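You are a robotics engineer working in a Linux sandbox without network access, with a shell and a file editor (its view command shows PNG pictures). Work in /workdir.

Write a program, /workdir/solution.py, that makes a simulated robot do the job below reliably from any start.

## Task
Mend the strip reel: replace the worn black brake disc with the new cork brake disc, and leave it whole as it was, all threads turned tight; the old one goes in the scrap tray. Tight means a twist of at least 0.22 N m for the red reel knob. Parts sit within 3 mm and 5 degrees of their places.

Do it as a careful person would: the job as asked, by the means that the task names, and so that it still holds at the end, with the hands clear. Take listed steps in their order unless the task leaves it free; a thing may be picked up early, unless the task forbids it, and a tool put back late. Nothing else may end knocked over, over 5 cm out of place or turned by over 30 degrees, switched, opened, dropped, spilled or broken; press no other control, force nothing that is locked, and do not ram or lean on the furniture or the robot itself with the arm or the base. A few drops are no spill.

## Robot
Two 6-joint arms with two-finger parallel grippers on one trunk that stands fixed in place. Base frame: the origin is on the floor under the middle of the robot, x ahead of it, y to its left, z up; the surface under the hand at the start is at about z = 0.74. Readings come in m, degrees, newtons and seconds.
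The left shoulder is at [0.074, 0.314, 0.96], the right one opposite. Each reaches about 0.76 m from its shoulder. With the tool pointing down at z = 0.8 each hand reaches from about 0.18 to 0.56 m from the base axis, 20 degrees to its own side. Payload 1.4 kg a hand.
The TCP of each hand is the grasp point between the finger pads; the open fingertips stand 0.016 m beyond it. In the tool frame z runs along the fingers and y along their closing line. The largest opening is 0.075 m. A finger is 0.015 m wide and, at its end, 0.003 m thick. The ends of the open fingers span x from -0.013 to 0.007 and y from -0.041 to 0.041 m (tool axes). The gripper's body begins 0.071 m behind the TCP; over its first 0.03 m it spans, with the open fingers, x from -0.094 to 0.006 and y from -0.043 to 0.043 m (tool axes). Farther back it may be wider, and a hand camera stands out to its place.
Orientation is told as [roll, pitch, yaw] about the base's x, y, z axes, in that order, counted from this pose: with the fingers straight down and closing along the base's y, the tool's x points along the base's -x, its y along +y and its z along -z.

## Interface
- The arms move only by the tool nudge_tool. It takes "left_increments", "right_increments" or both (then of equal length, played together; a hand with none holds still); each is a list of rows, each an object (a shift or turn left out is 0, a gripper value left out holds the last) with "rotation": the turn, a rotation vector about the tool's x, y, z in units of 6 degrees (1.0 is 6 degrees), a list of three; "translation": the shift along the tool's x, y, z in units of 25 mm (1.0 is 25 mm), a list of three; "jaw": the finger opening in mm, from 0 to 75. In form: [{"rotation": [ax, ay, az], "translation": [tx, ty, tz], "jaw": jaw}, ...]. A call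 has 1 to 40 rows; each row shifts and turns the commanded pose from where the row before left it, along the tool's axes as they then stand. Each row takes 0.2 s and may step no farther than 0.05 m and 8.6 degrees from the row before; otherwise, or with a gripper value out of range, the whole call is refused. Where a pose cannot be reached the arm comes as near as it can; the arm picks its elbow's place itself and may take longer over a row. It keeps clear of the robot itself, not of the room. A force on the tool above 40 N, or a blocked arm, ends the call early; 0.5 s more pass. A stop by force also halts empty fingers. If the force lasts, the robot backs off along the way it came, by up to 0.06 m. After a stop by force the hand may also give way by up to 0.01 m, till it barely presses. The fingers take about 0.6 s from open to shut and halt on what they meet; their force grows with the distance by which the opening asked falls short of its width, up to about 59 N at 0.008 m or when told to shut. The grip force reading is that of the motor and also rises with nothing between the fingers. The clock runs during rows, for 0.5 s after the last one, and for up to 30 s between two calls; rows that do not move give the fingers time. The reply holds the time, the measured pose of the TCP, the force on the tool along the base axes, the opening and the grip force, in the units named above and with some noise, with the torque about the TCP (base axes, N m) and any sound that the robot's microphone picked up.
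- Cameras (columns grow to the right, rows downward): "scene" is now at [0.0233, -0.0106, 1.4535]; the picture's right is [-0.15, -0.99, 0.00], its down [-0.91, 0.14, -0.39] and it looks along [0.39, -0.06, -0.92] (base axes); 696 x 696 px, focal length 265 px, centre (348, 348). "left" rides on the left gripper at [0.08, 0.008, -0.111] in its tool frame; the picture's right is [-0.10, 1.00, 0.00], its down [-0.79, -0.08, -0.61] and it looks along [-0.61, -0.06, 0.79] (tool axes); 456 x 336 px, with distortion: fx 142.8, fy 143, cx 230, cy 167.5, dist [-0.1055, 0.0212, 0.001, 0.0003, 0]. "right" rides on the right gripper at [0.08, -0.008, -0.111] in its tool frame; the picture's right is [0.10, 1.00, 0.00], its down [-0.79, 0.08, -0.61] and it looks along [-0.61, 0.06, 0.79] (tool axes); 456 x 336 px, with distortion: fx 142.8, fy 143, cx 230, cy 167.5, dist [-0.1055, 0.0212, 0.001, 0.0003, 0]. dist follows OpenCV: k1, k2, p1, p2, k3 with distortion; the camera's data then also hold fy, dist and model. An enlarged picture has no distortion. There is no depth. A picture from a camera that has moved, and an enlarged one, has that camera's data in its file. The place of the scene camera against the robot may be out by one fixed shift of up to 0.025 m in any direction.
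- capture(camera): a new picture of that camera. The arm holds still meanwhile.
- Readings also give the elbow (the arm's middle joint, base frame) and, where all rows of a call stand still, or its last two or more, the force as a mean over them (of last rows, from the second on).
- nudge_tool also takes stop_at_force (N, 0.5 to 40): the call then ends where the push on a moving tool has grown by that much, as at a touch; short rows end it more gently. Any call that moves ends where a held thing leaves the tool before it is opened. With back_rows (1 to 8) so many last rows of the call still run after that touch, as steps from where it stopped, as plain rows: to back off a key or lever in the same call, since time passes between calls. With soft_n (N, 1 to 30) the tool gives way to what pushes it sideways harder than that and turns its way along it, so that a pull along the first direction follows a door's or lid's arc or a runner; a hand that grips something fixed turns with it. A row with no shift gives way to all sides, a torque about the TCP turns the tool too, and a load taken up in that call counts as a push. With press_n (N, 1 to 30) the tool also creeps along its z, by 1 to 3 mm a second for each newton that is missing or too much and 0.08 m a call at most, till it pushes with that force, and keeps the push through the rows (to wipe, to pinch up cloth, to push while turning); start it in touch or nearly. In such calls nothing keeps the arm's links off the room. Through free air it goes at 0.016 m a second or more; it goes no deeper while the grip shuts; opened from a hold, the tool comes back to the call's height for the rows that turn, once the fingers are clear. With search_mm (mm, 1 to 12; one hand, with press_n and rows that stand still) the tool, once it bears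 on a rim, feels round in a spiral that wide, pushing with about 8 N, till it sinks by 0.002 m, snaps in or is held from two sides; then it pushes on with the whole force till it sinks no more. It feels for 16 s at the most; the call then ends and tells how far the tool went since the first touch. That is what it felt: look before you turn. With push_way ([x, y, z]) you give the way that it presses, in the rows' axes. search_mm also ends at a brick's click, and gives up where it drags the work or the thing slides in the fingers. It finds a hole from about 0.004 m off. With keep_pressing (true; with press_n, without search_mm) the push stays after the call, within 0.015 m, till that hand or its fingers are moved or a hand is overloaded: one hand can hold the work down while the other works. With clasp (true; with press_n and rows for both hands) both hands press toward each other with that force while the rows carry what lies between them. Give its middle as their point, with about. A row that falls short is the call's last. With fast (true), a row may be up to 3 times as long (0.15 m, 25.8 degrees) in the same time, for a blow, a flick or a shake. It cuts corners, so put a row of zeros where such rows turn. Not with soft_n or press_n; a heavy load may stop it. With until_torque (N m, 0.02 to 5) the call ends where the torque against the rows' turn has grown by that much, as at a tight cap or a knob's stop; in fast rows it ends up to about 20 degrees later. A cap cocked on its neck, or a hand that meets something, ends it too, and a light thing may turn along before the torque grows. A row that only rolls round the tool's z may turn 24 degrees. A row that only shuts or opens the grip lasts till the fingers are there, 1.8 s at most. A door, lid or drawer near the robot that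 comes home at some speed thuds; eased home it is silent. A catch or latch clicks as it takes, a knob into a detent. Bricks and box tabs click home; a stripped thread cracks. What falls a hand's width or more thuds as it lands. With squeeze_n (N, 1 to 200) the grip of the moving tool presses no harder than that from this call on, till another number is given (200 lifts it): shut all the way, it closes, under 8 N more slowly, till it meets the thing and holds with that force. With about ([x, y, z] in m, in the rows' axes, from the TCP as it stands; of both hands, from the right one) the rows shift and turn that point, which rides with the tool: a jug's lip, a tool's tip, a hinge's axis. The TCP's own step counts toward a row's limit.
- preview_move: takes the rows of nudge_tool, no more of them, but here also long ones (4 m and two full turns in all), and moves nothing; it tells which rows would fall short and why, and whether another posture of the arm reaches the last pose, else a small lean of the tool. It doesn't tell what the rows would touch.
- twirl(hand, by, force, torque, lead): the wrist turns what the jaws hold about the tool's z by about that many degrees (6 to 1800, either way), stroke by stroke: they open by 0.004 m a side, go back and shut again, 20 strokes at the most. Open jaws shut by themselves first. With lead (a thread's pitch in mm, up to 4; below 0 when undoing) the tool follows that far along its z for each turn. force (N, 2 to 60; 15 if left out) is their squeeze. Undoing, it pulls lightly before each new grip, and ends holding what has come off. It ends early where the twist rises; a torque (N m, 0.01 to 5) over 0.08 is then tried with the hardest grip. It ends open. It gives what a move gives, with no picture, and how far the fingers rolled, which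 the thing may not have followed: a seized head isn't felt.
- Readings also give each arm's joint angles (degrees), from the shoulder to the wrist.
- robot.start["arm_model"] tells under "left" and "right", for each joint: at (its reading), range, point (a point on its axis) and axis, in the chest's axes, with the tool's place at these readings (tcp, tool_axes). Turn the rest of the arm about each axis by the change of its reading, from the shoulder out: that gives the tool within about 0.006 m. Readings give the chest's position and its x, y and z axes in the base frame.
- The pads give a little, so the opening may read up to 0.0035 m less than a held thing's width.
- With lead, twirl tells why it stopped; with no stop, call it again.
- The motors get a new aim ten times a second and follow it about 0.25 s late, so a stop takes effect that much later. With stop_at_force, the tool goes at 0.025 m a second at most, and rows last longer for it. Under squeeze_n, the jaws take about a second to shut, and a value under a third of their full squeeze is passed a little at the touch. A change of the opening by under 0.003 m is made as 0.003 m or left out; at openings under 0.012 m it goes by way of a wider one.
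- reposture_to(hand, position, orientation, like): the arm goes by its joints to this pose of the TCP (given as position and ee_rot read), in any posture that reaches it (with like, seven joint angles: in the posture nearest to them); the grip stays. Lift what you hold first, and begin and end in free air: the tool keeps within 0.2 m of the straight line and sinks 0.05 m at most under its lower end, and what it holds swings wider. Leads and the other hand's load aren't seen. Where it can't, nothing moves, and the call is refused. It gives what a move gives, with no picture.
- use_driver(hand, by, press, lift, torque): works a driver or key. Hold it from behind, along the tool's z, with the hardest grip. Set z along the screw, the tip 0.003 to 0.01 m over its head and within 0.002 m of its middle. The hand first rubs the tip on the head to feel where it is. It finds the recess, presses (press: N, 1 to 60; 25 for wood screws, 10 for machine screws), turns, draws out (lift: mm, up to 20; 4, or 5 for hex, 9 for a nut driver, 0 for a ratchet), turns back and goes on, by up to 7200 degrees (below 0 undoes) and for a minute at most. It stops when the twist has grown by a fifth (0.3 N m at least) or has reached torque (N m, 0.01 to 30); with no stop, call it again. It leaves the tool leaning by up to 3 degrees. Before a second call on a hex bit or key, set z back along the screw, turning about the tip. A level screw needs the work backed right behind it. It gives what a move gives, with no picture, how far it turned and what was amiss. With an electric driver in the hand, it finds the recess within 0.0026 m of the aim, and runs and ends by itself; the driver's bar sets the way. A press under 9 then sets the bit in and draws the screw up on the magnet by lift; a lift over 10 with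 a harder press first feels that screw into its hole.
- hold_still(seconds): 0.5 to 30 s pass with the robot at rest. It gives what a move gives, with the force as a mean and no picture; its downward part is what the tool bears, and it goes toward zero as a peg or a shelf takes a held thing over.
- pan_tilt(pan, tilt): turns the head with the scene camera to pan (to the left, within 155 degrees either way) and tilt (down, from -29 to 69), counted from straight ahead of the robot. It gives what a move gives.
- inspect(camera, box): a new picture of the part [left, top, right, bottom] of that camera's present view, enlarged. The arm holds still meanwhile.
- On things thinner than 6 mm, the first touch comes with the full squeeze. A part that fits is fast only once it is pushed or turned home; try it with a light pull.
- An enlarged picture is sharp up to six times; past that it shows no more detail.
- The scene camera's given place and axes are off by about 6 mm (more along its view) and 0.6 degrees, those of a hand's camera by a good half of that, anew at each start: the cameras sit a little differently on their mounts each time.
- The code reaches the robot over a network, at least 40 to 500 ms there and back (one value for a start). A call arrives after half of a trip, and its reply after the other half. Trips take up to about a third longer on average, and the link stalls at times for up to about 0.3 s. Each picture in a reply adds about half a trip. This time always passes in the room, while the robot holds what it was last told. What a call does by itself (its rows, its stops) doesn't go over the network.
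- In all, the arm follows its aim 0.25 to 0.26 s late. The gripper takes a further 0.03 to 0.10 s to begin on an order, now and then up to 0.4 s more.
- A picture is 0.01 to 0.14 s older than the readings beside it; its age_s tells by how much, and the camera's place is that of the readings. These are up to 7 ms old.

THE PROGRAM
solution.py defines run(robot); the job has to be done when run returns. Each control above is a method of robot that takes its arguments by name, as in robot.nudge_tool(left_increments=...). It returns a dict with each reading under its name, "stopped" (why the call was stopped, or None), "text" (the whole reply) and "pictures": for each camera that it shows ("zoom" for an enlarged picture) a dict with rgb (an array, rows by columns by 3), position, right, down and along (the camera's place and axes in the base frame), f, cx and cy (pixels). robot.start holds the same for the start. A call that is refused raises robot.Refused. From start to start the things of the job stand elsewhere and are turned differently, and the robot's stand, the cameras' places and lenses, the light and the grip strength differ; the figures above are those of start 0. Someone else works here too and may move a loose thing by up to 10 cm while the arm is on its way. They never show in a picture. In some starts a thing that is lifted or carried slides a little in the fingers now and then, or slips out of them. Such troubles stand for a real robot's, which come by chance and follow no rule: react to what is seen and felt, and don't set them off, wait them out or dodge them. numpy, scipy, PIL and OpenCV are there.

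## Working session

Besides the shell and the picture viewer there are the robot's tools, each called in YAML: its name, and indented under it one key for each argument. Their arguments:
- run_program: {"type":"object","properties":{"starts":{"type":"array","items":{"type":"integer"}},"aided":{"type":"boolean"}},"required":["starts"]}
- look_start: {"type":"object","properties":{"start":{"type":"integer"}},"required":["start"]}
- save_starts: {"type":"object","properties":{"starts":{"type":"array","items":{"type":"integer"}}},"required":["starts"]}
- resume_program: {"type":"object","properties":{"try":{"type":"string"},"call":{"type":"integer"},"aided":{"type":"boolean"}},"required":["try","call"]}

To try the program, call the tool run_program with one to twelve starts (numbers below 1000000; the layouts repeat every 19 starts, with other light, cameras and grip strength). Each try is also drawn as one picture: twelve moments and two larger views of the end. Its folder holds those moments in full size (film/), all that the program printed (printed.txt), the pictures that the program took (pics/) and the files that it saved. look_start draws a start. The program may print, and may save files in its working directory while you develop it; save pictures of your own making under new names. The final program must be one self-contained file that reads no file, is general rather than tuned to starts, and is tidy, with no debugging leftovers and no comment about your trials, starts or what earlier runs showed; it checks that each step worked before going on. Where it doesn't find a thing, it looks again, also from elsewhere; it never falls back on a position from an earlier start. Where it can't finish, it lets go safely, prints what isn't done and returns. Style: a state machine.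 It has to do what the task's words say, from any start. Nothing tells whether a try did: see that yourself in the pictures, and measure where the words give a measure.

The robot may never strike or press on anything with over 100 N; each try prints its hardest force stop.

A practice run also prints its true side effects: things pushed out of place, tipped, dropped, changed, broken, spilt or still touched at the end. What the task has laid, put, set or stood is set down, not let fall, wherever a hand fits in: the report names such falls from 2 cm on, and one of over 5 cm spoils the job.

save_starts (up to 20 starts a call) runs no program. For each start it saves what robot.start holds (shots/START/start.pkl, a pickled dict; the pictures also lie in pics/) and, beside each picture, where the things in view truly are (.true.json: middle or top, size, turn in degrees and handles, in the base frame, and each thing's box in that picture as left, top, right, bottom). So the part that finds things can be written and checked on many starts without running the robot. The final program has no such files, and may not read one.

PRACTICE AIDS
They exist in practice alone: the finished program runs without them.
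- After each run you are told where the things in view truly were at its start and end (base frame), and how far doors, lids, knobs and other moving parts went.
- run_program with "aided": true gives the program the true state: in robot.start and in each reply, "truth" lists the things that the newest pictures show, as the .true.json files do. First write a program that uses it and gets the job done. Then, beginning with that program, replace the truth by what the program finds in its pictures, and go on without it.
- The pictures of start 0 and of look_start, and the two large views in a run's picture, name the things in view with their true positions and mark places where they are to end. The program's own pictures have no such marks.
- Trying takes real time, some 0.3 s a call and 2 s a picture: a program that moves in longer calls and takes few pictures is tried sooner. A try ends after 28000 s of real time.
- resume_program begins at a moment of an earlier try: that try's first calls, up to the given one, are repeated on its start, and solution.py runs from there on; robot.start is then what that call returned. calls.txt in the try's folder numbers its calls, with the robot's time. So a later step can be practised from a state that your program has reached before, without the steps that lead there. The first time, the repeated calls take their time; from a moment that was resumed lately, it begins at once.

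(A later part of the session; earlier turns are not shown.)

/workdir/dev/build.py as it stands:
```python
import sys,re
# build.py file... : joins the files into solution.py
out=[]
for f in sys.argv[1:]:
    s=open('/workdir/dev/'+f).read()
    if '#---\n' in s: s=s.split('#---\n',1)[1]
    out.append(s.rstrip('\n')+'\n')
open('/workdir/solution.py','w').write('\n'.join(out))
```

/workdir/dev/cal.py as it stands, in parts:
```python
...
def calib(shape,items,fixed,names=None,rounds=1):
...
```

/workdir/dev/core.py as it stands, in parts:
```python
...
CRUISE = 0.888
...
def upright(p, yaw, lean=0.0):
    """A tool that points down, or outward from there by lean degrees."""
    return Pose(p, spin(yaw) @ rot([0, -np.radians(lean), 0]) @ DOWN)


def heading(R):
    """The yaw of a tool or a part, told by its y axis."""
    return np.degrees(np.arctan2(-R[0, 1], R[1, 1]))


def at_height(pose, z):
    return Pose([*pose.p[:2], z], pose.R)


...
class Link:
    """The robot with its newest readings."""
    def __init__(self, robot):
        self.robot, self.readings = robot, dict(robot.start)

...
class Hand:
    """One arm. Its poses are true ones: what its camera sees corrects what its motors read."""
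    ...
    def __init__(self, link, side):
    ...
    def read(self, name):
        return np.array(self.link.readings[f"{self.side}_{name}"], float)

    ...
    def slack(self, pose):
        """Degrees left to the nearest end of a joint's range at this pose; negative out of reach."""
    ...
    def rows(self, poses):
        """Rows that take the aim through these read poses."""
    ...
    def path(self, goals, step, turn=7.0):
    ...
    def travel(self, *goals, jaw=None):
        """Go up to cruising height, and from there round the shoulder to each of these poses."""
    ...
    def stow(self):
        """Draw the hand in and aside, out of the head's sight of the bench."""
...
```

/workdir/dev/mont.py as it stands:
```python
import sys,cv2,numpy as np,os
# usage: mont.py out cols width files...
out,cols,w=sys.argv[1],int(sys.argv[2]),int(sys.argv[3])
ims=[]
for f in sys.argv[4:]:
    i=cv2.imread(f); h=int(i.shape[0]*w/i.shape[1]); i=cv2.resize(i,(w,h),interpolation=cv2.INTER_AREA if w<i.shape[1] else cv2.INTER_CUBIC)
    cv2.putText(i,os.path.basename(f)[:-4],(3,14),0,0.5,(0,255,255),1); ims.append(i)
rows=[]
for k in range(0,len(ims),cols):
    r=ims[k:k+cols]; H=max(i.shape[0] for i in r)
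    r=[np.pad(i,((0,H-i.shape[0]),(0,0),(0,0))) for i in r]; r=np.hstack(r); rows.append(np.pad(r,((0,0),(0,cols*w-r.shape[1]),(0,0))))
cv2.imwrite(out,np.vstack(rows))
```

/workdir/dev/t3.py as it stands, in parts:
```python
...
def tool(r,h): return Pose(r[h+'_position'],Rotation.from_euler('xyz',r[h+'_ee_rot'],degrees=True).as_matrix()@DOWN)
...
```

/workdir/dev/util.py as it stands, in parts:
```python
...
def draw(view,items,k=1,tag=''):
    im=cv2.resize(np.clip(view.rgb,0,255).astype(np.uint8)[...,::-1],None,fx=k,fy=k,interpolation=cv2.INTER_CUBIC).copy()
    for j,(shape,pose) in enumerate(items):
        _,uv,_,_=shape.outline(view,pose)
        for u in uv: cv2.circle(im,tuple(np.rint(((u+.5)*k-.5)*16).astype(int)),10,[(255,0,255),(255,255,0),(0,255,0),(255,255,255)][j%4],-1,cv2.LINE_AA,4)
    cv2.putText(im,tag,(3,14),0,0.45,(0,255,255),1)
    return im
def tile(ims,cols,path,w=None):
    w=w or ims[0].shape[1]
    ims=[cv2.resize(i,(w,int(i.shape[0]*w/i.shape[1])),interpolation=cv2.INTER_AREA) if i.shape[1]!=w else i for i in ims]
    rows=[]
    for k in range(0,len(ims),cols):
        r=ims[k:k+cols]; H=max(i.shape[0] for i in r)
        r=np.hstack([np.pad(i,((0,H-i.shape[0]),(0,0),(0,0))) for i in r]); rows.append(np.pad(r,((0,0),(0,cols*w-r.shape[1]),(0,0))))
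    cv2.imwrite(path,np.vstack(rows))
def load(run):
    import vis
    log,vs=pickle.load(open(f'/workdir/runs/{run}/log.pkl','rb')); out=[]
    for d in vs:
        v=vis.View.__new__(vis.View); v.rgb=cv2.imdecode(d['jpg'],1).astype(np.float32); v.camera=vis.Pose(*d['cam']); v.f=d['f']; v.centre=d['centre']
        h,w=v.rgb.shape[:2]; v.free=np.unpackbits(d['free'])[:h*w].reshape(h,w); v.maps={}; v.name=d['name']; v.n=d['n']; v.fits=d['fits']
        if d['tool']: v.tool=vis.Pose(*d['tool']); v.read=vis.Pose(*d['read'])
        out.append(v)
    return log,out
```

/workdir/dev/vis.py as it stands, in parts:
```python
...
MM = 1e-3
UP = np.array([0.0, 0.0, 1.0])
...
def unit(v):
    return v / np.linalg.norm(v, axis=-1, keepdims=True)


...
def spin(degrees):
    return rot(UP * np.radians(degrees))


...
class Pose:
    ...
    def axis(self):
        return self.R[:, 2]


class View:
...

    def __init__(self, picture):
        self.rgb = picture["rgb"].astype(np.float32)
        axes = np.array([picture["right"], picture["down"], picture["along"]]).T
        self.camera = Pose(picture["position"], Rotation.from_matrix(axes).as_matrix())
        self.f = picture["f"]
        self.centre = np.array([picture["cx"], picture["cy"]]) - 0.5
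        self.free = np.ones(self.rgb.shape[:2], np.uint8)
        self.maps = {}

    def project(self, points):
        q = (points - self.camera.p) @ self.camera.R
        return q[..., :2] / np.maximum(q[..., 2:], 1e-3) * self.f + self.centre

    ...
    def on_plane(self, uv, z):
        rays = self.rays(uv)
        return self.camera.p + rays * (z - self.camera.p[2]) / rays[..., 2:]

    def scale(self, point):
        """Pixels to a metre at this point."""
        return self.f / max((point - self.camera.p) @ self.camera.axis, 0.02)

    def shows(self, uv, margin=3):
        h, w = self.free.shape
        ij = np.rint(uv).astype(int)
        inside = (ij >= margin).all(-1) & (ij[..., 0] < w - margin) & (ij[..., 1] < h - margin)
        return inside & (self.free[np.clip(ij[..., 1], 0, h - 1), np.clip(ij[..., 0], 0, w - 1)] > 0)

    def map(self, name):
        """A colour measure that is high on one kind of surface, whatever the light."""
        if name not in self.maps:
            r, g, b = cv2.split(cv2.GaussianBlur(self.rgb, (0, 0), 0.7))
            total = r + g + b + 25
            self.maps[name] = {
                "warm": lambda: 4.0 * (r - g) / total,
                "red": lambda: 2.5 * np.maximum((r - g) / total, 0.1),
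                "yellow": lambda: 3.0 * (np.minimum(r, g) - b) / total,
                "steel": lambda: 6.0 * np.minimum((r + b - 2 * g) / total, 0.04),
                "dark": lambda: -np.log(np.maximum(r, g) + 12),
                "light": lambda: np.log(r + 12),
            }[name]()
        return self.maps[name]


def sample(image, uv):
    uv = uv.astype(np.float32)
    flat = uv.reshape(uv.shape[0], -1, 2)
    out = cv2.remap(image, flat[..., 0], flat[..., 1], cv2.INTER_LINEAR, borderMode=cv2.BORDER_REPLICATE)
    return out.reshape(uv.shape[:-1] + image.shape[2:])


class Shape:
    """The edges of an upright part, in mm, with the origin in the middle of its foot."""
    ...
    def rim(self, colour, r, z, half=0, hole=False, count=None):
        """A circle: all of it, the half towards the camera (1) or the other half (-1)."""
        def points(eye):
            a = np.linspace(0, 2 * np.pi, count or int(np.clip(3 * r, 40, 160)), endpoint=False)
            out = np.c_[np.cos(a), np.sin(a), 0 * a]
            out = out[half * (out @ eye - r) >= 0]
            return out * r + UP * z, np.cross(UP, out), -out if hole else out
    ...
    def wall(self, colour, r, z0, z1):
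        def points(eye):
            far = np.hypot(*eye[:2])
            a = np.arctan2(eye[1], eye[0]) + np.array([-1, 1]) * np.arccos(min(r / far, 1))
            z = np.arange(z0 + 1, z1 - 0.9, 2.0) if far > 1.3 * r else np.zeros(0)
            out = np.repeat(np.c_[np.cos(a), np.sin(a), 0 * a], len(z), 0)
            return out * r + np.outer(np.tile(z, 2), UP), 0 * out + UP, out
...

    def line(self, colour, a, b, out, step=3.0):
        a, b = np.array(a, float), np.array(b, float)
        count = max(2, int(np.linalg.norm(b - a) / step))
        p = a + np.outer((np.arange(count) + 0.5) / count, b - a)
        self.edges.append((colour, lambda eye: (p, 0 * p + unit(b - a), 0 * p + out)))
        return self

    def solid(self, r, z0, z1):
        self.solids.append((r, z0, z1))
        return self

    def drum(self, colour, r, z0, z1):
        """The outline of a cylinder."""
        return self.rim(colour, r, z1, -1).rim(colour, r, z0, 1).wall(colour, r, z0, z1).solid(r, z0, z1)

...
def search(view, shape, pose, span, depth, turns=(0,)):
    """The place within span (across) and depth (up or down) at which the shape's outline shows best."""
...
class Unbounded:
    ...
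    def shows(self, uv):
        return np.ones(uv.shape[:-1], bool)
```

View /workdir/v/a.png

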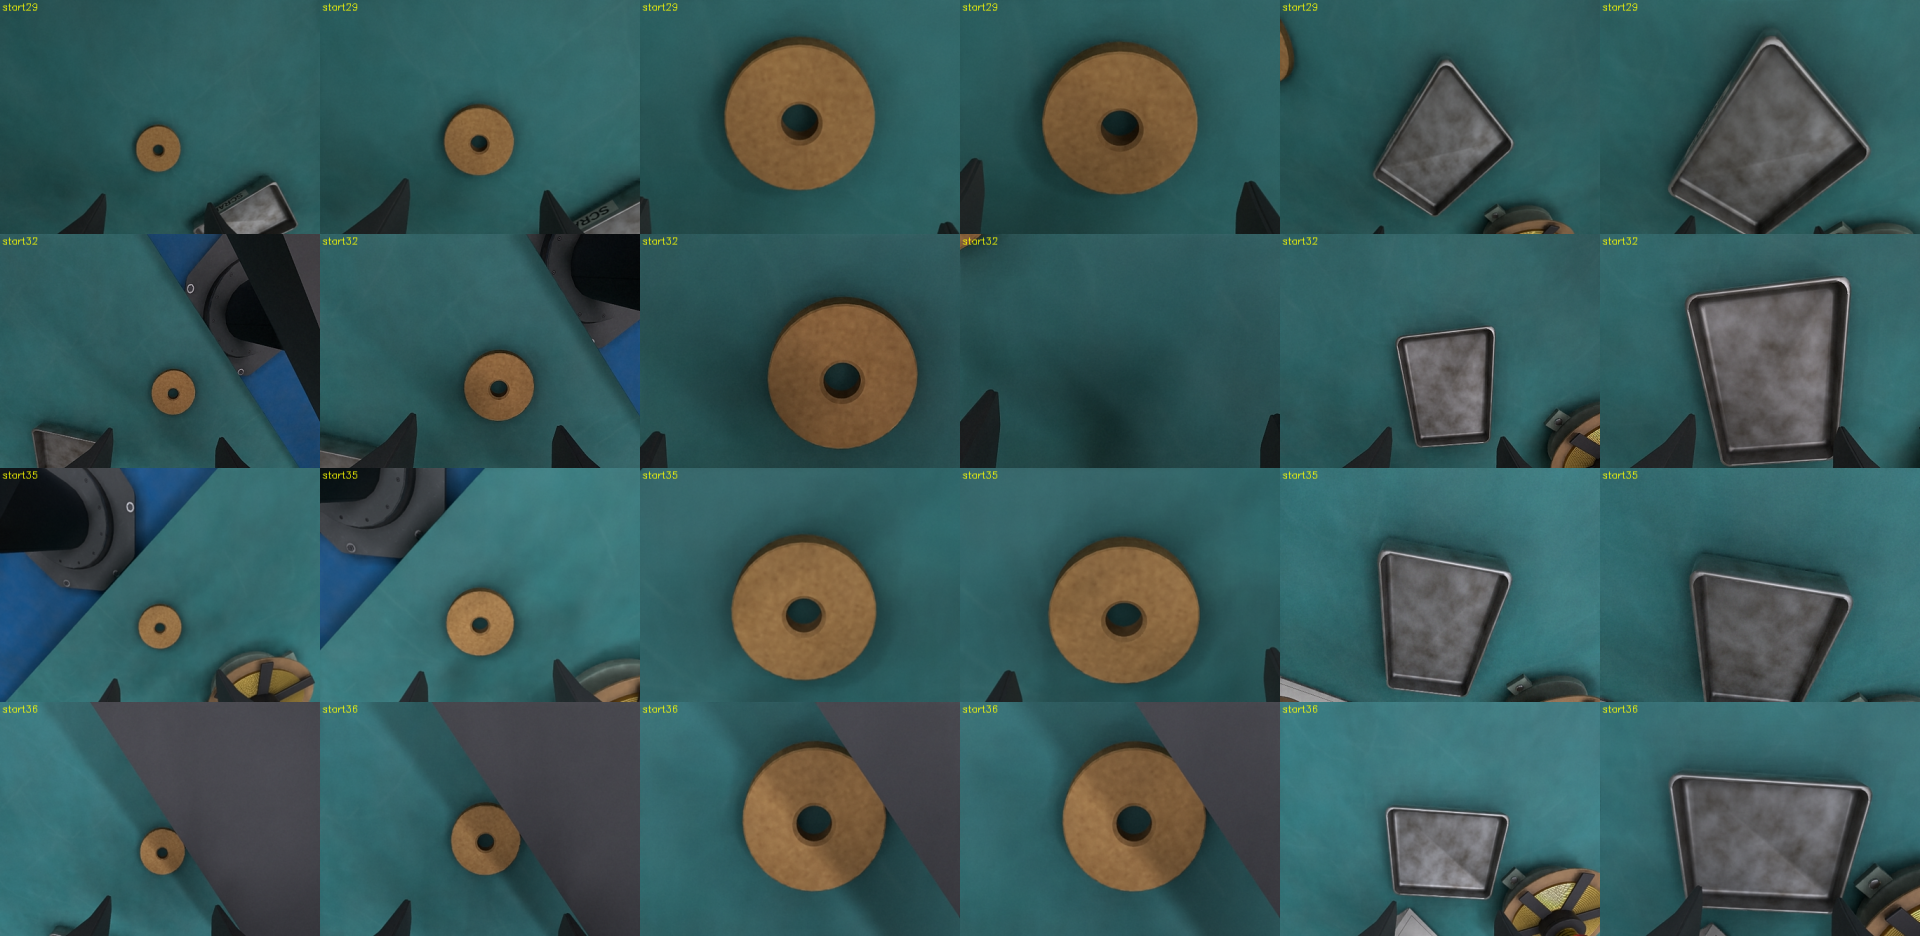

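```bash
cd /workdir/dev; cat > t12.py <<'EOF'
from util import *
from core import *
log,V=load('009_start36')
for v in [V[0]]+[v for v in V if v.name!='scene'][:4]:
    r,g,b=v.rgb.transpose(2,0,1)
    m=((abs(r-g)<0.15*g)&(b>0.95*g)&(g<110)&(g>45)).astype(np.uint8)
    m=cv2.morphologyEx(m,cv2.MORPH_OPEN,np.ones((5,5)))
    n,lab,st,_=cv2.connectedComponentsWithStats(m); k=1+np.argmax(st[1:,4]); 
    ij=np.argwhere(lab==k)[:,::-1]
    line=str(v.camera.p/MM)
    for z in(0.74,0.78,0.82,0.86,0.9):
        P=v.on_plane(ij,z); P=P[(abs(P[:,1]+0.15)<0.06)]
        line+='  z%.2f: %.1f'%(z,P[:,0].max()/MM) if len(P) else ''
    print(line)
EOF
python3 t12.py; python3 mont.py ../v/a.png 2 696 ../runs/009_start36/pics/*_scene.png ../runs/009_start36/pics/000_left.png ../runs/009_start36/pics/000_right.png
```

```text
[  32.7   -0.1 1460. ]  z0.74: 202.5  z0.78: 193.0  z0.82: 183.6  z0.86: 174.1  z0.90: 164.7
[ 149.2 -214.5  999.6]  z0.74: 165.5  z0.78: 163.0  z0.82: 160.5  z0.86: 158.0  z0.90: 155.5
[ 148.8 -213.2  984.2]  z0.74: 167.0  z0.78: 164.0  z0.82: 161.0  z0.86: 158.0  z0.90: 155.0
[ 148.8 -213.2  984.2]  z0.74: 166.6  z0.78: 163.7  z0.82: 160.8  z0.86: 157.8  z0.90: 154.9
[ 148.8 -213.2  984.2]  z0.74: 166.6  z0.78: 163.7  z0.82: 160.8  z0.86: 157.9  z0.90: 154.9
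```

View /workdir/v/a.png

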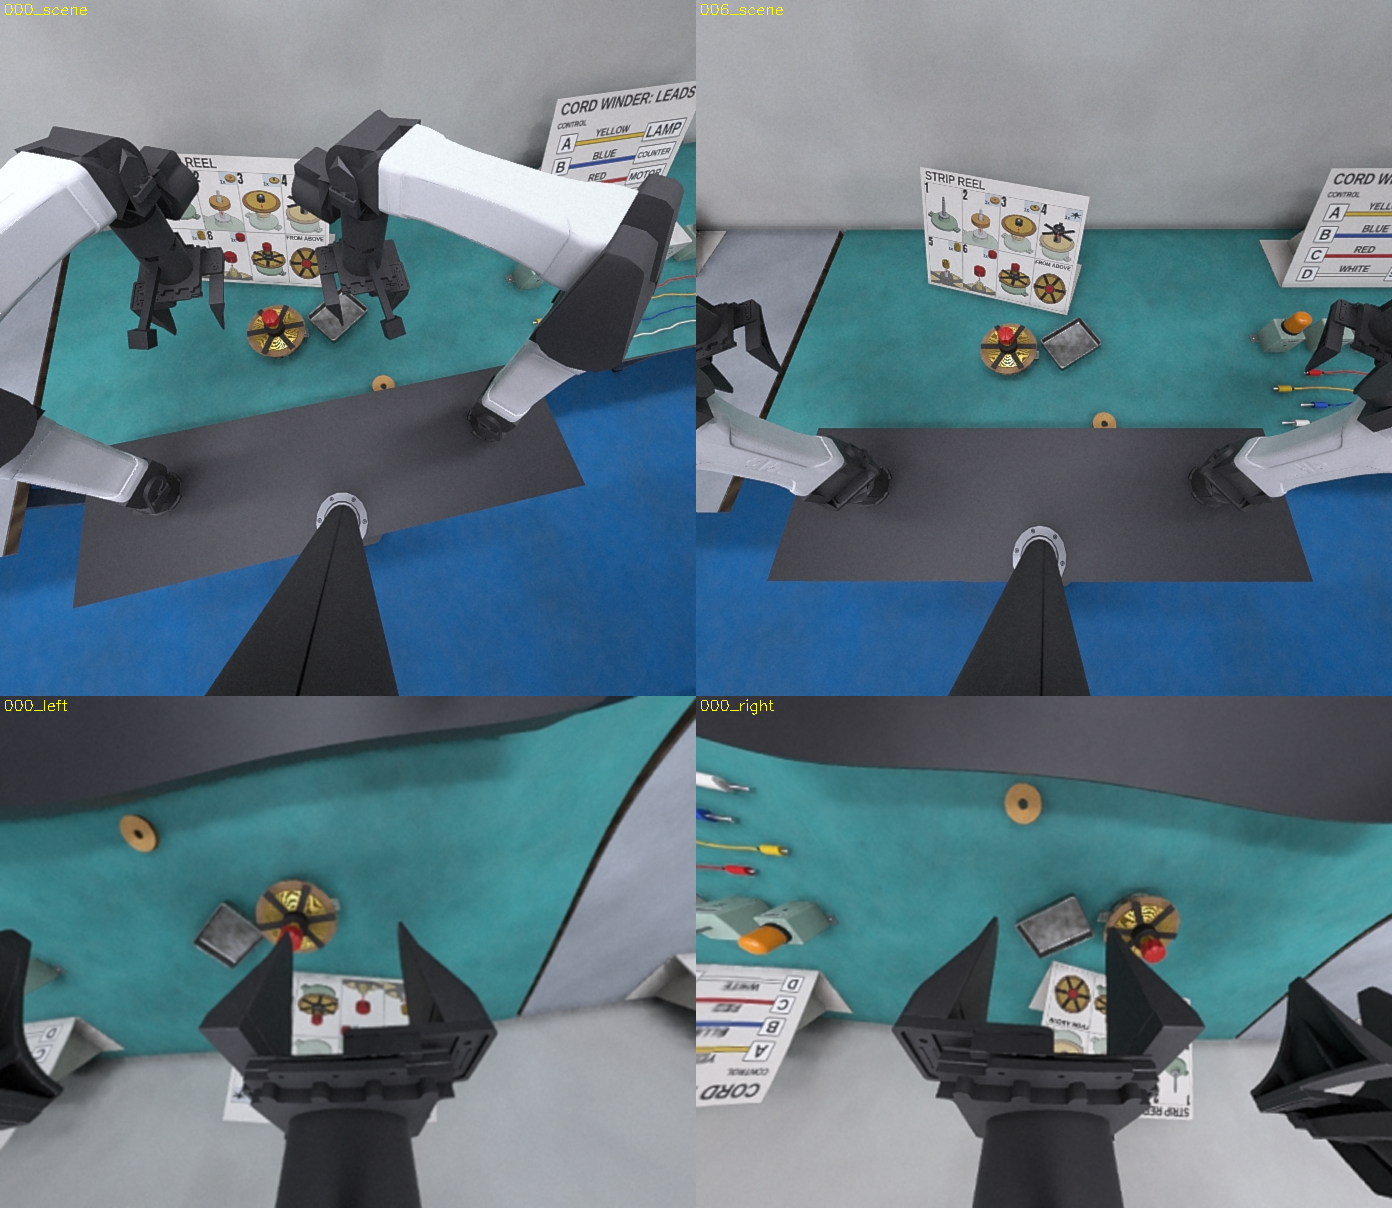

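```bash
cd /workdir/dev; cat > t13.py <<'EOF'
from util import *
log,V=load('009_start36')
for c,a,r in log[4:14]:
    if c=='nudge_tool': print(r['right_position'],r['right_joint angles'],[l for l in r['text'].split('\n') if not l.startswith(('left_','right_','chest','head','clock','left joints','right joints'))],[k for k in r if not k.startswith(('left_','right_'))])
EOF
python3 t13.py; cat > e5.py <<'EOF'
#---
def run(robot):
    link=Link(robot); H=[Hand(link,'left'),Hand(link,'right')]
    for h in H: h.stow()
    h=H[1]
    h.travel(upright([0.33,-0.15,CRUISE],20))
    for x,y in[(0.198,-0.147),(0.17,-0.10),(0.23,-0.2)]:
      for lean in(0,-12,-24,15):
        line=''
        for yaw in range(-60,170,15):
            g=upright([x,y,CRUISE],yaw,lean)
            if h.slack(g)<1 or h.slack(at_height(g,0.757))<1: line+=' %d:-'%yaw; continue
            poses=h.path([g],0.04,20); n=len(poses); poses+=[at_height(g,z) for z in np.linspace(CRUISE,0.757,10)[1:]]
            r=link('preview_move',right_increments=h.rows(poses))
            ok='every row is in reach' in r['text']; line+=' %d:%s'%(yaw,'OK' if ok else 'x')
            if not ok and lean==0 and x==0.198 and yaw in(0,90): print(n,{k:v for k,v in r.items() if k!='pictures'})
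        print(x,y,lean,line)
EOF
python3 build.py vis.py core.py e5.py rec.py
```

```text
[0.1984, -0.1492, 0.8888] [47.5, -1.0, 0.0, 126.9, 54.2, 90.1, -0.2] [] ['stopped', 'text', 'clock', "right joints allow a turn about the tool's z of", 'chest position', 'chest axes', 'head pan, tilt', 'truth']
[0.1982, -0.1479, 0.8735] [47.7, 0.5, 0.0, 129.2, 50.3, 90.1, 0.1] ["right hand out of reach, approached as far as the arm can: row 7 (row 7: the arm would meet the robot's body; short by 0.003 m and 0.0 degrees)"] ['stopped', 'text', 'clock', 'right hand out of reach, approached as far as the arm can', "right joints allow a turn about the tool's z of", 'chest position', 'chest axes', 'head pan, tilt', 'truth']
[0.1982, -0.1479, 0.8735] [47.7, 0.5, 0.0, 129.2, 50.3, 90.1, 0.1] ["right hand out of reach, approached as far as the arm can: row 1 (row 1: the arm would meet the robot's body; short by 0.016 m and 0.0 degrees)"] ['stopped', 'text', 'clock', 'right hand out of reach, approached as far as the arm can', "right joints allow a turn about the tool's z of", 'chest position', 'chest axes', 'head pan, tilt', 'truth']
```

run_program:
  starts: [36]

```text
start 36: the program ran to its end; ended at 41 s after 190 calls; force stops 0; side effects: none; picture: runs/010_start36/film.png
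truly, at the start (base frame, m): new cork brake disc middle [0.198, -0.147, 0.745], turned 6.0 degrees; brass coil reel middle [0.377, 0.08, 0.799], turned -90.0 degrees; black star keeper middle [0.377, 0.08, 0.806], turned -90.0 degrees; yellow brake spring middle [0.377, 0.08, 0.828], turned -90.0 degrees; red reel knob middle [0.377, 0.08, 0.848], turned -90.0 degrees; scrap tray top [0.408, -0.077, 0.744], turned 124.0 degrees; scrap tray middle [0.408, -0.077, 0.752], turned 124.0 degrees; strip reel leaflet middle [0.651, 0.106, 0.873], turned -106.0 degrees
truly, at the end (base frame, m): new cork brake disc middle [0.198, -0.147, 0.745], turned 6.0 degrees; brass coil reel middle [0.377, 0.08, 0.799], turned -90.0 degrees; black star keeper middle [0.377, 0.08, 0.806], turned -90.0 degrees; yellow brake spring middle [0.377, 0.08, 0.828], turned -90.0 degrees; red reel knob middle [0.377, 0.08, 0.848], turned -90.0 degrees; scrap tray top [0.408, -0.077, 0.744], turned 124.0 degrees; scrap tray middle [0.408, -0.077, 0.752], turned 124.0 degrees; strip reel leaflet middle [0.651, 0.106, 0.873], turned -106.0 degrees
4 {'stopped': None, 'text': "right hand would fall short: row 6, 7, 8, 9, 10, 11, 12, 13 (row 6: the arm would meet the robot's body; short by 0.016 m and 0.0 degrees; no clear posture reaches the last pose from here; it does with the tool turned by [0.0, 30.0, 0.0] degrees about the base axes)", 'right hand would fall short': "row 6, 7, 8, 9, 10, 11, 12, 13 (row 6: the arm would meet the robot's body; short by 0.016 m and 0.0 degrees; no clear posture reaches the last pose from here; it does with the tool turned by [0.0, 30.0, 0.0] degrees about the base axes)"}
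0.198 -0.147 0  -60:x -45:x -30:x -15:OK 0:OK 15:OK 30:x 45:x 60:x 75:x 90:x 105:x 120:x 135:x 150:x 165:x
0.198 -0.147 -12  -60:x -45:x -30:OK -15:OK 0:OK 15:OK 30:OK 45:x 60:x 75:x 90:x 105:x 120:x 135:x 150:x 165:x
0.198 -0.147 -24  -60:x -45:x -30:OK -15:OK 0:OK 15:OK 30:OK 45:x 60:x 75:x 90:x 105:x 120:x 135:x 150:x 165:x
0.198 -0.147 15  -60:x -45:x -30:x -15:x 0:x 15:x 30:x 45:x 60:x 75:x 90:x 105:x 120:x 135:x 150:x 165:-
0.17 -0.1 0  -60:x -45:x -30:x -15:x 0:x 15:x 30:x 45:x 60:x 75:x 90:x 105:x 120:x 135:x 150:x 165:x
0.17 -0.1 -12  -60:x -45:x -30:x -15:x 0:x 15:x 30:x 45:x 60:x 75:x 90:x 105:x 120:x 135:x 150:x 165:x
0.17 -0.1 -24  -60:x -45:x -30:x -15:x 0:x 15:x 30:x 45:x 60:x 75:x 90:x 105:x 120:x 135:x 150:x 165:x
0.17 -0.1 15  -60:- -45:x -30:x -15:x 0:x 15:x 30:x 45:x 60:x 75:x 90:x 105:x 120:x 135:x 150:x 165:x
0.23 -0.2 0  -60:OK -45:OK -30:OK -15:OK 0:OK 15:OK 30:OK 45:OK 60:OK 75:OK 90:OK 105:x 120:x 135:x 150:x 165:-
0.23 -0.2 -12  -60:OK -45:OK -30:OK -15:OK 0:OK 15:OK 30:OK 45:OK 60:OK 75:OK 90:OK 105:x 120:x 135:x 150:x 165:x
0.23 -0.2 -24  -60:OK -45:OK -30:OK -15:OK 0:OK 15:OK 30:OK 45:OK 60:OK 75:OK 90:OK 105:x 120:x 135:x 150:x 165:x
0.23 -0.2 15  -60:x -45:x -30:x -15:x 0:x 15:x 30:x 45:x 60:OK 75:x 90:OK 105:x 120:x 135:x 150:- 165:-
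```

```bash
cd /workdir/dev
python3 - <<'EOF'
s=open('vis.py').read()
s=s.replace('''    def __init__(self, picture):
        self.rgb = picture["rgb"].astype(np.float32)
''','''    def __init__(self, picture, gains=1.0):
        self.rgb = (picture["rgb"] * gains).astype(np.float32)
''')
s=s.replace('''                "steel": lambda: 6.0 * np.minimum((r + b - 2 * g) / total, 0.04),
                "dark": lambda: -np.log(np.maximum(r, g) + 12),
                "light": lambda: np.log(r + 12),
''','''                "steel": lambda: 6.0 * np.minimum((r + b - 2 * g) / total, 0.04),
                "dark": lambda: -np.log(np.maximum(r, g) + 12),
                "black": lambda: -0.6 * np.log(np.maximum(r, g) + 12) - 2.5 * (abs(r - g) + np.maximum(g - b, 0)) / total,
                "light": lambda: np.log(r + 12),
''')
s=s.replace('''def sample(image, uv):''','''    def cover(self, points):
        """Mask what lies behind these points."""
        hull = cv2.convexHull(np.rint(self.project(points)).clip(-1e4, 1e4).astype(np.int32))
        cv2.fillConvexPoly(self.free, hull, 0)

    def from_above(self, centre, span, z, cell):
        """The points of a level square, their colours, and which of them are in sight."""
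        steps = np.arange(-span, span + cell / 2, cell)
        grid = np.stack(np.meshgrid(centre[0] + steps, centre[1] + steps, [z], indexing="ij"), -1)[:, :, 0]
        uv = self.project(grid)
        blur = max(0.7, 0.4 * cell * self.scale(np.r_[centre[:2], z]))
        return grid, sample(cv2.GaussianBlur(self.rgb, (0, 0), blur), uv), self.shows(uv, 1)


def white_balance(rgb):
    """Gains that give the bench in this picture its usual colour."""
    r, g, b = cv2.split(cv2.GaussianBlur(rgb, (0, 0), 2).astype(float))
    bench = (g > 1.5 * r) & (b > 0.75 * g) & (b < 1.3 * g) & (g > 45)
    if bench.mean() < 0.01:
        return np.ones(3)
    return np.array([0.5 / np.median(r[bench] / g[bench]), 1.0, 1 / np.median(b[bench] / g[bench])])


def painted(rgb, paint):
    """Which of these colours are of that kind."""
    red, blue = (rgb[..., 0] + 2) / (rgb[..., 1] + 4), (rgb[..., 2] + 4) / (rgb[..., 1] + 4)
    low, high, palest, bluest = {"bench": (0.25, 0.68, 0.8, 1.22), "floor": (0.0, 0.8, 1.22, 9.0),
                                 "red": (1.9, 99.0, 0.6, 9.0), "yellow": (0.95, 1.6, 0.0, 0.42),
                                 "tan": (1.08, 1.9, 0.3, 0.82), "brass": (0.98, 1.9, 0.0, 0.85),
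                                 "grey": (0.76, 1.9, 0.8, 1.4)}[paint]
    return (red > low) & (red < high) & (blue > palest) & (blue < bluest)


def sample(image, uv):''').replace('''        return self.maps[name]


    def cover''','''        return self.maps[name]

    def cover''')
open('vis.py','w').write(s)
s=open('util.py').read()
s=s.replace("        out.append(v)\n    return log,out","""        out.append(v)
    if balance:
        for name in {v.name for v in out}:
            g=vis.white_balance(cv2.imread(f'/workdir/runs/{run}/pics/000_{name}.png')[...,::-1].copy()).astype(np.float32)
            for v in out:
                if v.name==name: v.rgb=v.rgb*g
    return log,out""").replace("def load(run):","def load(run,balance=None):\n    balance=int(run[:3])<=10 if balance is None else balance")
open('util.py','w').write(s)
EOF
cat > t14.py <<'EOF'
from util import *
from core import *
from cal import calib
import os
def tr(log,name,k=-1):
    return [t for c,a,r in log for t in r.get('truth',[]) if t['name']==name][0]
items=[]
S=Shape().rim('warm',27,11,-1).rim('warm',27,0.5,1).rim('light',27,11,1).rim('light',8,11,-1,hole=True).rim('light',7,11,1,hole=True)
for run in sorted(os.listdir('../runs')):
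    if not run.startswith(('008','009')) or run.endswith(('32','36')): continue
    log,V=load(run); c=np.array(tr(log,'new cork brake disc')['centre']); c[2]=.74
    hv=[v for v in V if v.name!='scene']
    for v in hv[2:4]:
        p=search(v,S,Pose(c),0.03,0.012); items.append((v,p))
ps=calib(S,items,{0:(.01,.01)})
print([round(q,2) for p,q in ps])
tile([draw(v,[(S,p)],1) for (v,_),(p,q) in list(zip(items,ps))[1:13:2]],3,'../v/a.png')
for k in range(0,len(ps),2):
    a,b=ps[k][0],ps[k+1][0]; print(a.p/MM,(a.p-b.p)/MM,np.degrees(a.axis[:2]),np.degrees(a.axis-b.axis)[:2])
EOF
python3 t14.py
```

```text
0 warm n 1677 dr 0.00(0.01) dz -0.00(0.01) mad 0.13
1 warm n 996 dr -0.05(0.03) dz 0.90(0.19) mad 0.11
2 light n 1065 dr 0.01(0.03) dz 0.54(0.23) mad 0.10
3 light n 715 dr -1.28(0.02) dz -0.65(0.11) mad 0.09
4 light n 639 dr -0.31(0.02) dz -0.59(0.16) mad 0.09
[np.float64(0.86), np.float64(0.85), np.float64(0.86), np.float64(0.86), np.float64(0.86), np.float64(0.86), np.float64(0.88), np.float64(0.87), np.float64(0.86), np.float64(0.86), np.float64(0.84), np.float64(0.85), np.float64(0.87), np.float64(0.86), np.float64(0.87), np.float64(0.87), np.float64(0.87), np.float64(0.86), np.float64(0.86), np.float64(0.86), np.float64(0.86), np.float64(0.87), np.float64(0.84), np.float64(0.86), np.float64(0.87), np.float64(0.87), np.float64(0.86), np.float64(0.85), np.float64(0.84), np.float64(0.84), np.float64(0.86), np.float64(0.86), np.float64(0.85), np.float64(0.86)]
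[410.02  69.89 742.51] [-1.06  0.96  0.15] [ 1.31 -1.2 ] [-0.2  0.1]
[ 473.72 -185.56  738.98] [ 0.43  0.41 -0.08] [-0.95 -1.61] [0.08 0.02]
[ 256.9  -215.71  734.97] [-1.13 -0.92 -0.01] [1.36 2.  ] [ 0.03 -0.2 ]
[277.42 -33.86 735.24] [ 0.17  0.93 -0.24] [-0.44 -1.33] [-0.09 -0.23]
[ 370.16 -275.4   737.21] [1.5  1.49 0.23] [-2.5  -2.59] [0.09 0.1 ]
[247.15 -64.62 738.46] [0.63 1.99 0.18] [-0.72 -4.17] [-0.09  0.15]
[ 390.54 -153.91  734.21] [2.97 0.58 0.04] [-4.57 -0.98] [-0.13  0.07]
[344.19  64.75 734.78] [-0.23  0.06 -0.02] [0.54 1.12] [ 0.03 -0.06]
[374.27  51.28 744.31] [-2.22  0.88 -0.19] [ 3.28 -0.11] [-0.02 -0.04]
[ 354.82 -157.96  739.42] [-0.72 -0.06 -0.21] [ 0.64 -0.22] [0.09 0.11]
[ 499.14 -181.67  738.69] [-0.3  -0.59 -0.07] [0.36 0.63] [-0.05  0.01]
[410.33  54.13 742.3 ] [-2.67  0.87 -0.18] [ 2.72 -1.08] [-0.06  0.  ]
[426.66  41.65 733.92] [ 2.48 -1.96  0.35] [-5.08  2.39] [ 0.05 -0.  ]
[ 318.18 -193.35  743.48] [ 1.18  0.91 -0.06] [-2.03 -2.63] [0.08 0.03]
[444.    94.46 740.57] [-1.9   1.41  0.07] [ 2.52 -2.37] [0.08 0.04]
[323.32 132.37 738.42] [ 0.26 -0.17 -0.01] [-0.23  1.22] [-0.1  -0.19]
[375.61 -12.53 737.55] [ 0.6   2.35 -0.14] [-1.33 -3.49] [ 0.1  -0.03]
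```

View /workdir/v/a.png

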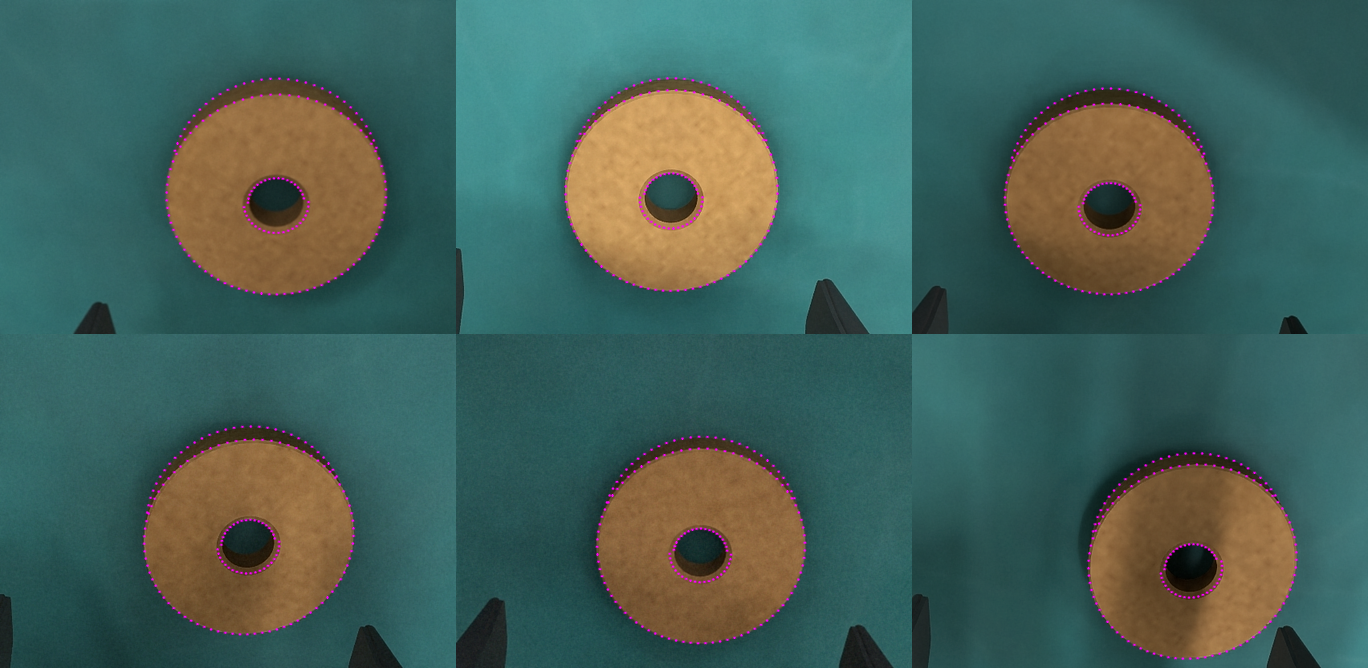

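```bash
cd /workdir/dev; cat > shapes.py <<'EOF'
from vis import *
#---

def disc_shape(outline, face):
    return (Shape().rim(outline, 27, 10.4, -1).rim(outline, 27, 0.8, 1).rim(face, 27, 10.9, 1)
            .rim(face, 6.7, 9.8, hole=True))


def keeper_shape():
    shape = Shape().rim("black", 23, 22.5, -1).rim("black", 23, 3, 1).wall("black", 23, 3, 22.5).solid(23, 0, 22.5)
    for k in range(6):
        turn = spin(60 * k)
        for a, b, out in (((27, 7), (67, 7), (0, 1)), ((27, -7), (67, -7), (0, -1)), ((68, -6), (68, 6), (1, 0))):
            shape.bar("black", turn @ (*a, 0), turn @ (*b, 0), turn @ (*out, 0), 3)
    return shape


def tray_shape():
    shape = Shape()
    for sign in (-1, 1):
        shape.bar("warm", (-57, 50 * sign, 25), (57, 50 * sign, 25), (0, sign, 0))
        shape.bar("warm", (65 * sign, -42, 25), (65 * sign, 42, 25), (sign, 0, 0))
    return shape
EOF
python3 - <<'EOF'
s=open('vis.py').read()
a=s.index('    def line(self'); b=s.index('    def solid(self')
s=s[:a]+'''    def bar(self, colour, a, b, out, thickness=0.0):
        """A straight edge: its foot where its side faces the camera, else its top."""
        a, b = np.array(a, float), np.array(b, float)
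        count = max(2, int(np.linalg.norm(b - a) / 3))
        p = a + np.outer((np.arange(count) + 0.5) / count, b - a)
        self.edges.append((colour, lambda eye: (p + UP * thickness * ((eye - a) @ out < 0), 0 * p + unit(b - a), 0 * p + out)))
        return self

'''+s[b:]
open('vis.py','w').write(s)
EOF
cat > t15.py <<'EOF'
from util import *
from core import *
from shapes import *
from cal import calib
log,V=load('006_start18'); k=np.array([.427,.23])
def st(z): return Pose([*k,z])
def held(v,d): return Pose(v.tool.p-UP*d)
ims=[]
def go(name,S,items,fixed,turns=(0,)):
    print(name)
    its=[(V[i],search(V[i],S,p,0.008,0.004,turns)) for i,p in items]
    ps=calib(S,its,fixed)
    for (i,p0),(p,q) in zip(items,ps):
        print(' ',i,(p.p-p0.p)/MM,np.degrees(p.axis[:2]),'yaw %.1f'%heading(p.R),'q %.2f'%q); ims.append(draw(V[i],[(S,p)],1,str(i)))
S=Shape().rim('yellow',11.5,20,-1).rim('yellow',11.5,0,1).wall('yellow',11.5,0,20).rim('light',11.5,20,1).rim('light',7,20,hole=True)
go('spring',S,[(7,st(.818)),(13,st(.818)),(14,st(.818)),(19,held(V[19],.019)),(20,held(V[20],.019)),(22,Pose([.3,.33,.74]))],{0:(.01,.01)})
S=Shape().drum('red',18.3,0,20)
go('knob',S,[(i,st(.838)) for i in range(1,6)],{0:(1,.01),1:(1,.01),2:(1,.01)})
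S=keeper_shape(); S.turns=5
go('keeper',S,[(23,st(.795)),(25,st(.795)),(27,held(V[27],.023)),(30,held(V[30],.023)),(31,held(V[31],.023)),(33,Pose([.44,.45,.74]))],{k:(.01,.01) for k in range(3,30)},range(0,60,5))
S=disc_shape('dark','warm')
go('worn',S,[(46,st(.776)),(47,st(.776)),(49,held(V[49],.016)),(52,held(V[52],.016)),(53,held(V[53],.016)),(55,Pose([.27,.25,.74]))],{0:(.01,.01)})
tile(ims,6,'../v/a.png',330)
EOF
python3 t15.py
```

```text
spring
0 yellow n 109 dr 0.00(0.01) dz -0.00(0.01) mad 0.11
1 yellow n 86 dr -0.07(0.08) dz 0.84(0.26) mad 0.17
2 yellow n 78 dr -0.05(0.05) dz 0.00(1.00) mad 0.29
3 light n 95 dr 0.01(0.06) dz -0.01(0.25) mad 0.14
4 light n 225 dr -0.20(0.04) dz -0.01(0.13) mad 0.31
  7 [ 0.84 -1.11  0.89] [-0.6  -0.75] yaw 0.0 q 0.94
  13 [ 0.03  0.22 -0.12] [-0.48 -0.  ] yaw 0.0 q 0.81
  14 [-0.13  0.51 -0.81] [-0.53  0.06] yaw -0.0 q 0.65
  19 [ 0.09 -0.14 -0.92] [-0.13  0.3 ] yaw -0.0 q 0.77
  20 [ 0.04 -0.1  -0.81] [-0.08  0.16] yaw -0.0 q 0.75
  22 [ 0.73 -0.37  0.56] [-0.79 -0.33] yaw 0.0 q 0.83
knob
0 red n 155 dr 0.03(0.44) dz -0.00(0.01) mad 0.36
1 red n 100 dr -0.10(0.47) dz 0.00(0.01) mad 0.28
2 red n 80 dr 0.08(0.41) dz 0.00(0.01) mad 0.31
  1 [-6.05  4.91 -2.28] [-7.3   1.25] yaw -0.1 q 0.74
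  2 [ 1.34 -3.93  0.72] [-5.05  1.69] yaw -0.1 q 0.74
  3 [-0.24  0.   -3.28] [ 0.01 -2.91] yaw -0.0 q 0.85
  4 [ 0.9  -1.57  0.94] [-4.81 -6.27] yaw 0.3 q 0.81
  5 [-0.2  -1.89 -0.03] [-6.89  1.26] yaw -0.1 q 0.84
keeper
0 black n 151 dr 0.11(0.13) dz 0.30(0.22) mad 0.25
1 black n 150 dr 0.19(0.13) dz 0.40(0.43) mad 0.32
2 black n 14 dr -1.05(0.24) dz -0.00(1.00) mad 0.88
3 black n 33 dr -0.00(0.01) dz 0.00(0.01) mad 0.47
4 black n 56 dr -0.00(0.01) dz -0.00(0.01) mad 0.16
5 black n 12 dr 0.00(0.01) dz 0.00(0.01) mad 0.05
6 black n 77 dr -0.00(0.01) dz 0.00(0.01) mad 1.05
7 black n 57 dr -0.00(0.01) dz -0.00(0.01) mad 0.24
8 black n 24 dr 0.00(0.01) dz 0.00(0.01) mad 0.05
9 black n 74 dr -0.00(0.01) dz 0.00(0.01) mad 0.35
10 black n 78 dr -0.00(0.01) dz -0.00(0.01) mad 0.39
11 black n 24 dr 0.00(0.01) dz -0.00(0.01) mad 0.68
12 black n 77 dr -0.00(0.01) dz -0.00(0.01) mad 0.52
13 black n 76 dr -0.00(0.01) dz 0.00(0.01) mad 0.44
14 black n 23 dr 0.00(0.01) dz -0.00(0.01) mad 0.86
15 black n 52 dr -0.00(0.01) dz -0.00(0.01) mad 0.28
16 black n 75 dr -0.00(0.01) dz 0.00(0.01) mad 0.82
17 black n 24 dr 0.00(0.01) dz -0.00(0.01) mad 0.12
18 black n 55 dr -0.00(0.01) dz -0.00(0.01) mad 0.14
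19 black n 35 dr -0.00(0.01) dz 0.00(0.01) mad 0.25
20 black n 15 dr 0.00(0.01) dz 0.00(0.01) mad 0.06
  23 [-0.07 -0.68 -1.14] [0.39 0.  ] yaw 30.2 q 0.83
  25 [-0.88 -0.07 -1.12] [0.84 0.04] yaw 30.2 q 0.81
  27 [ 1.36 -0.1  -2.4 ] [1.06 0.7 ] yaw 30.1 q 0.73
  30 [ 1.34 -0.17 -2.82] [ 1.01 -0.1 ] yaw 30.2 q 0.77
  31 [ 1.41 -0.02 -2.32] [1.08 0.71] yaw 30.4 q 0.79
  33 [-0.16  0.37  0.4 ] [ 0.46 -0.43] yaw 30.2 q 0.86
worn
0 dark n 226 dr -0.00(0.01) dz 0.00(0.01) mad 0.12
1 dark n 192 dr 0.04(0.08) dz -0.06(0.36) mad 0.08
2 warm n 181 dr 0.04(0.07) dz -0.37(0.41) mad 0.09
3 warm n 181 dr 0.12(0.03) dz -0.17(0.20) mad 0.15
  46 [-0.19  0.25 -0.01] [-0.15  0.04] yaw -0.0 q 0.73
  47 [-0.89 -0.18 -0.87] [-0.3   0.06] yaw -0.0 q 0.71
  49 [ 1.63 -0.01 -2.82] [-0.49 -0.05] yaw 0.0 q 0.98
  52 [ 1.55 -0.12 -2.77] [-0.29  0.24] yaw -0.0 q 0.99
  53 [ 1.61 -0.12 -2.71] [-0.55  0.27] yaw -0.0 q 0.98
  55 [-0.48 -1.27  1.69] [-0.32  0.01] yaw -0.0 q 0.95
```

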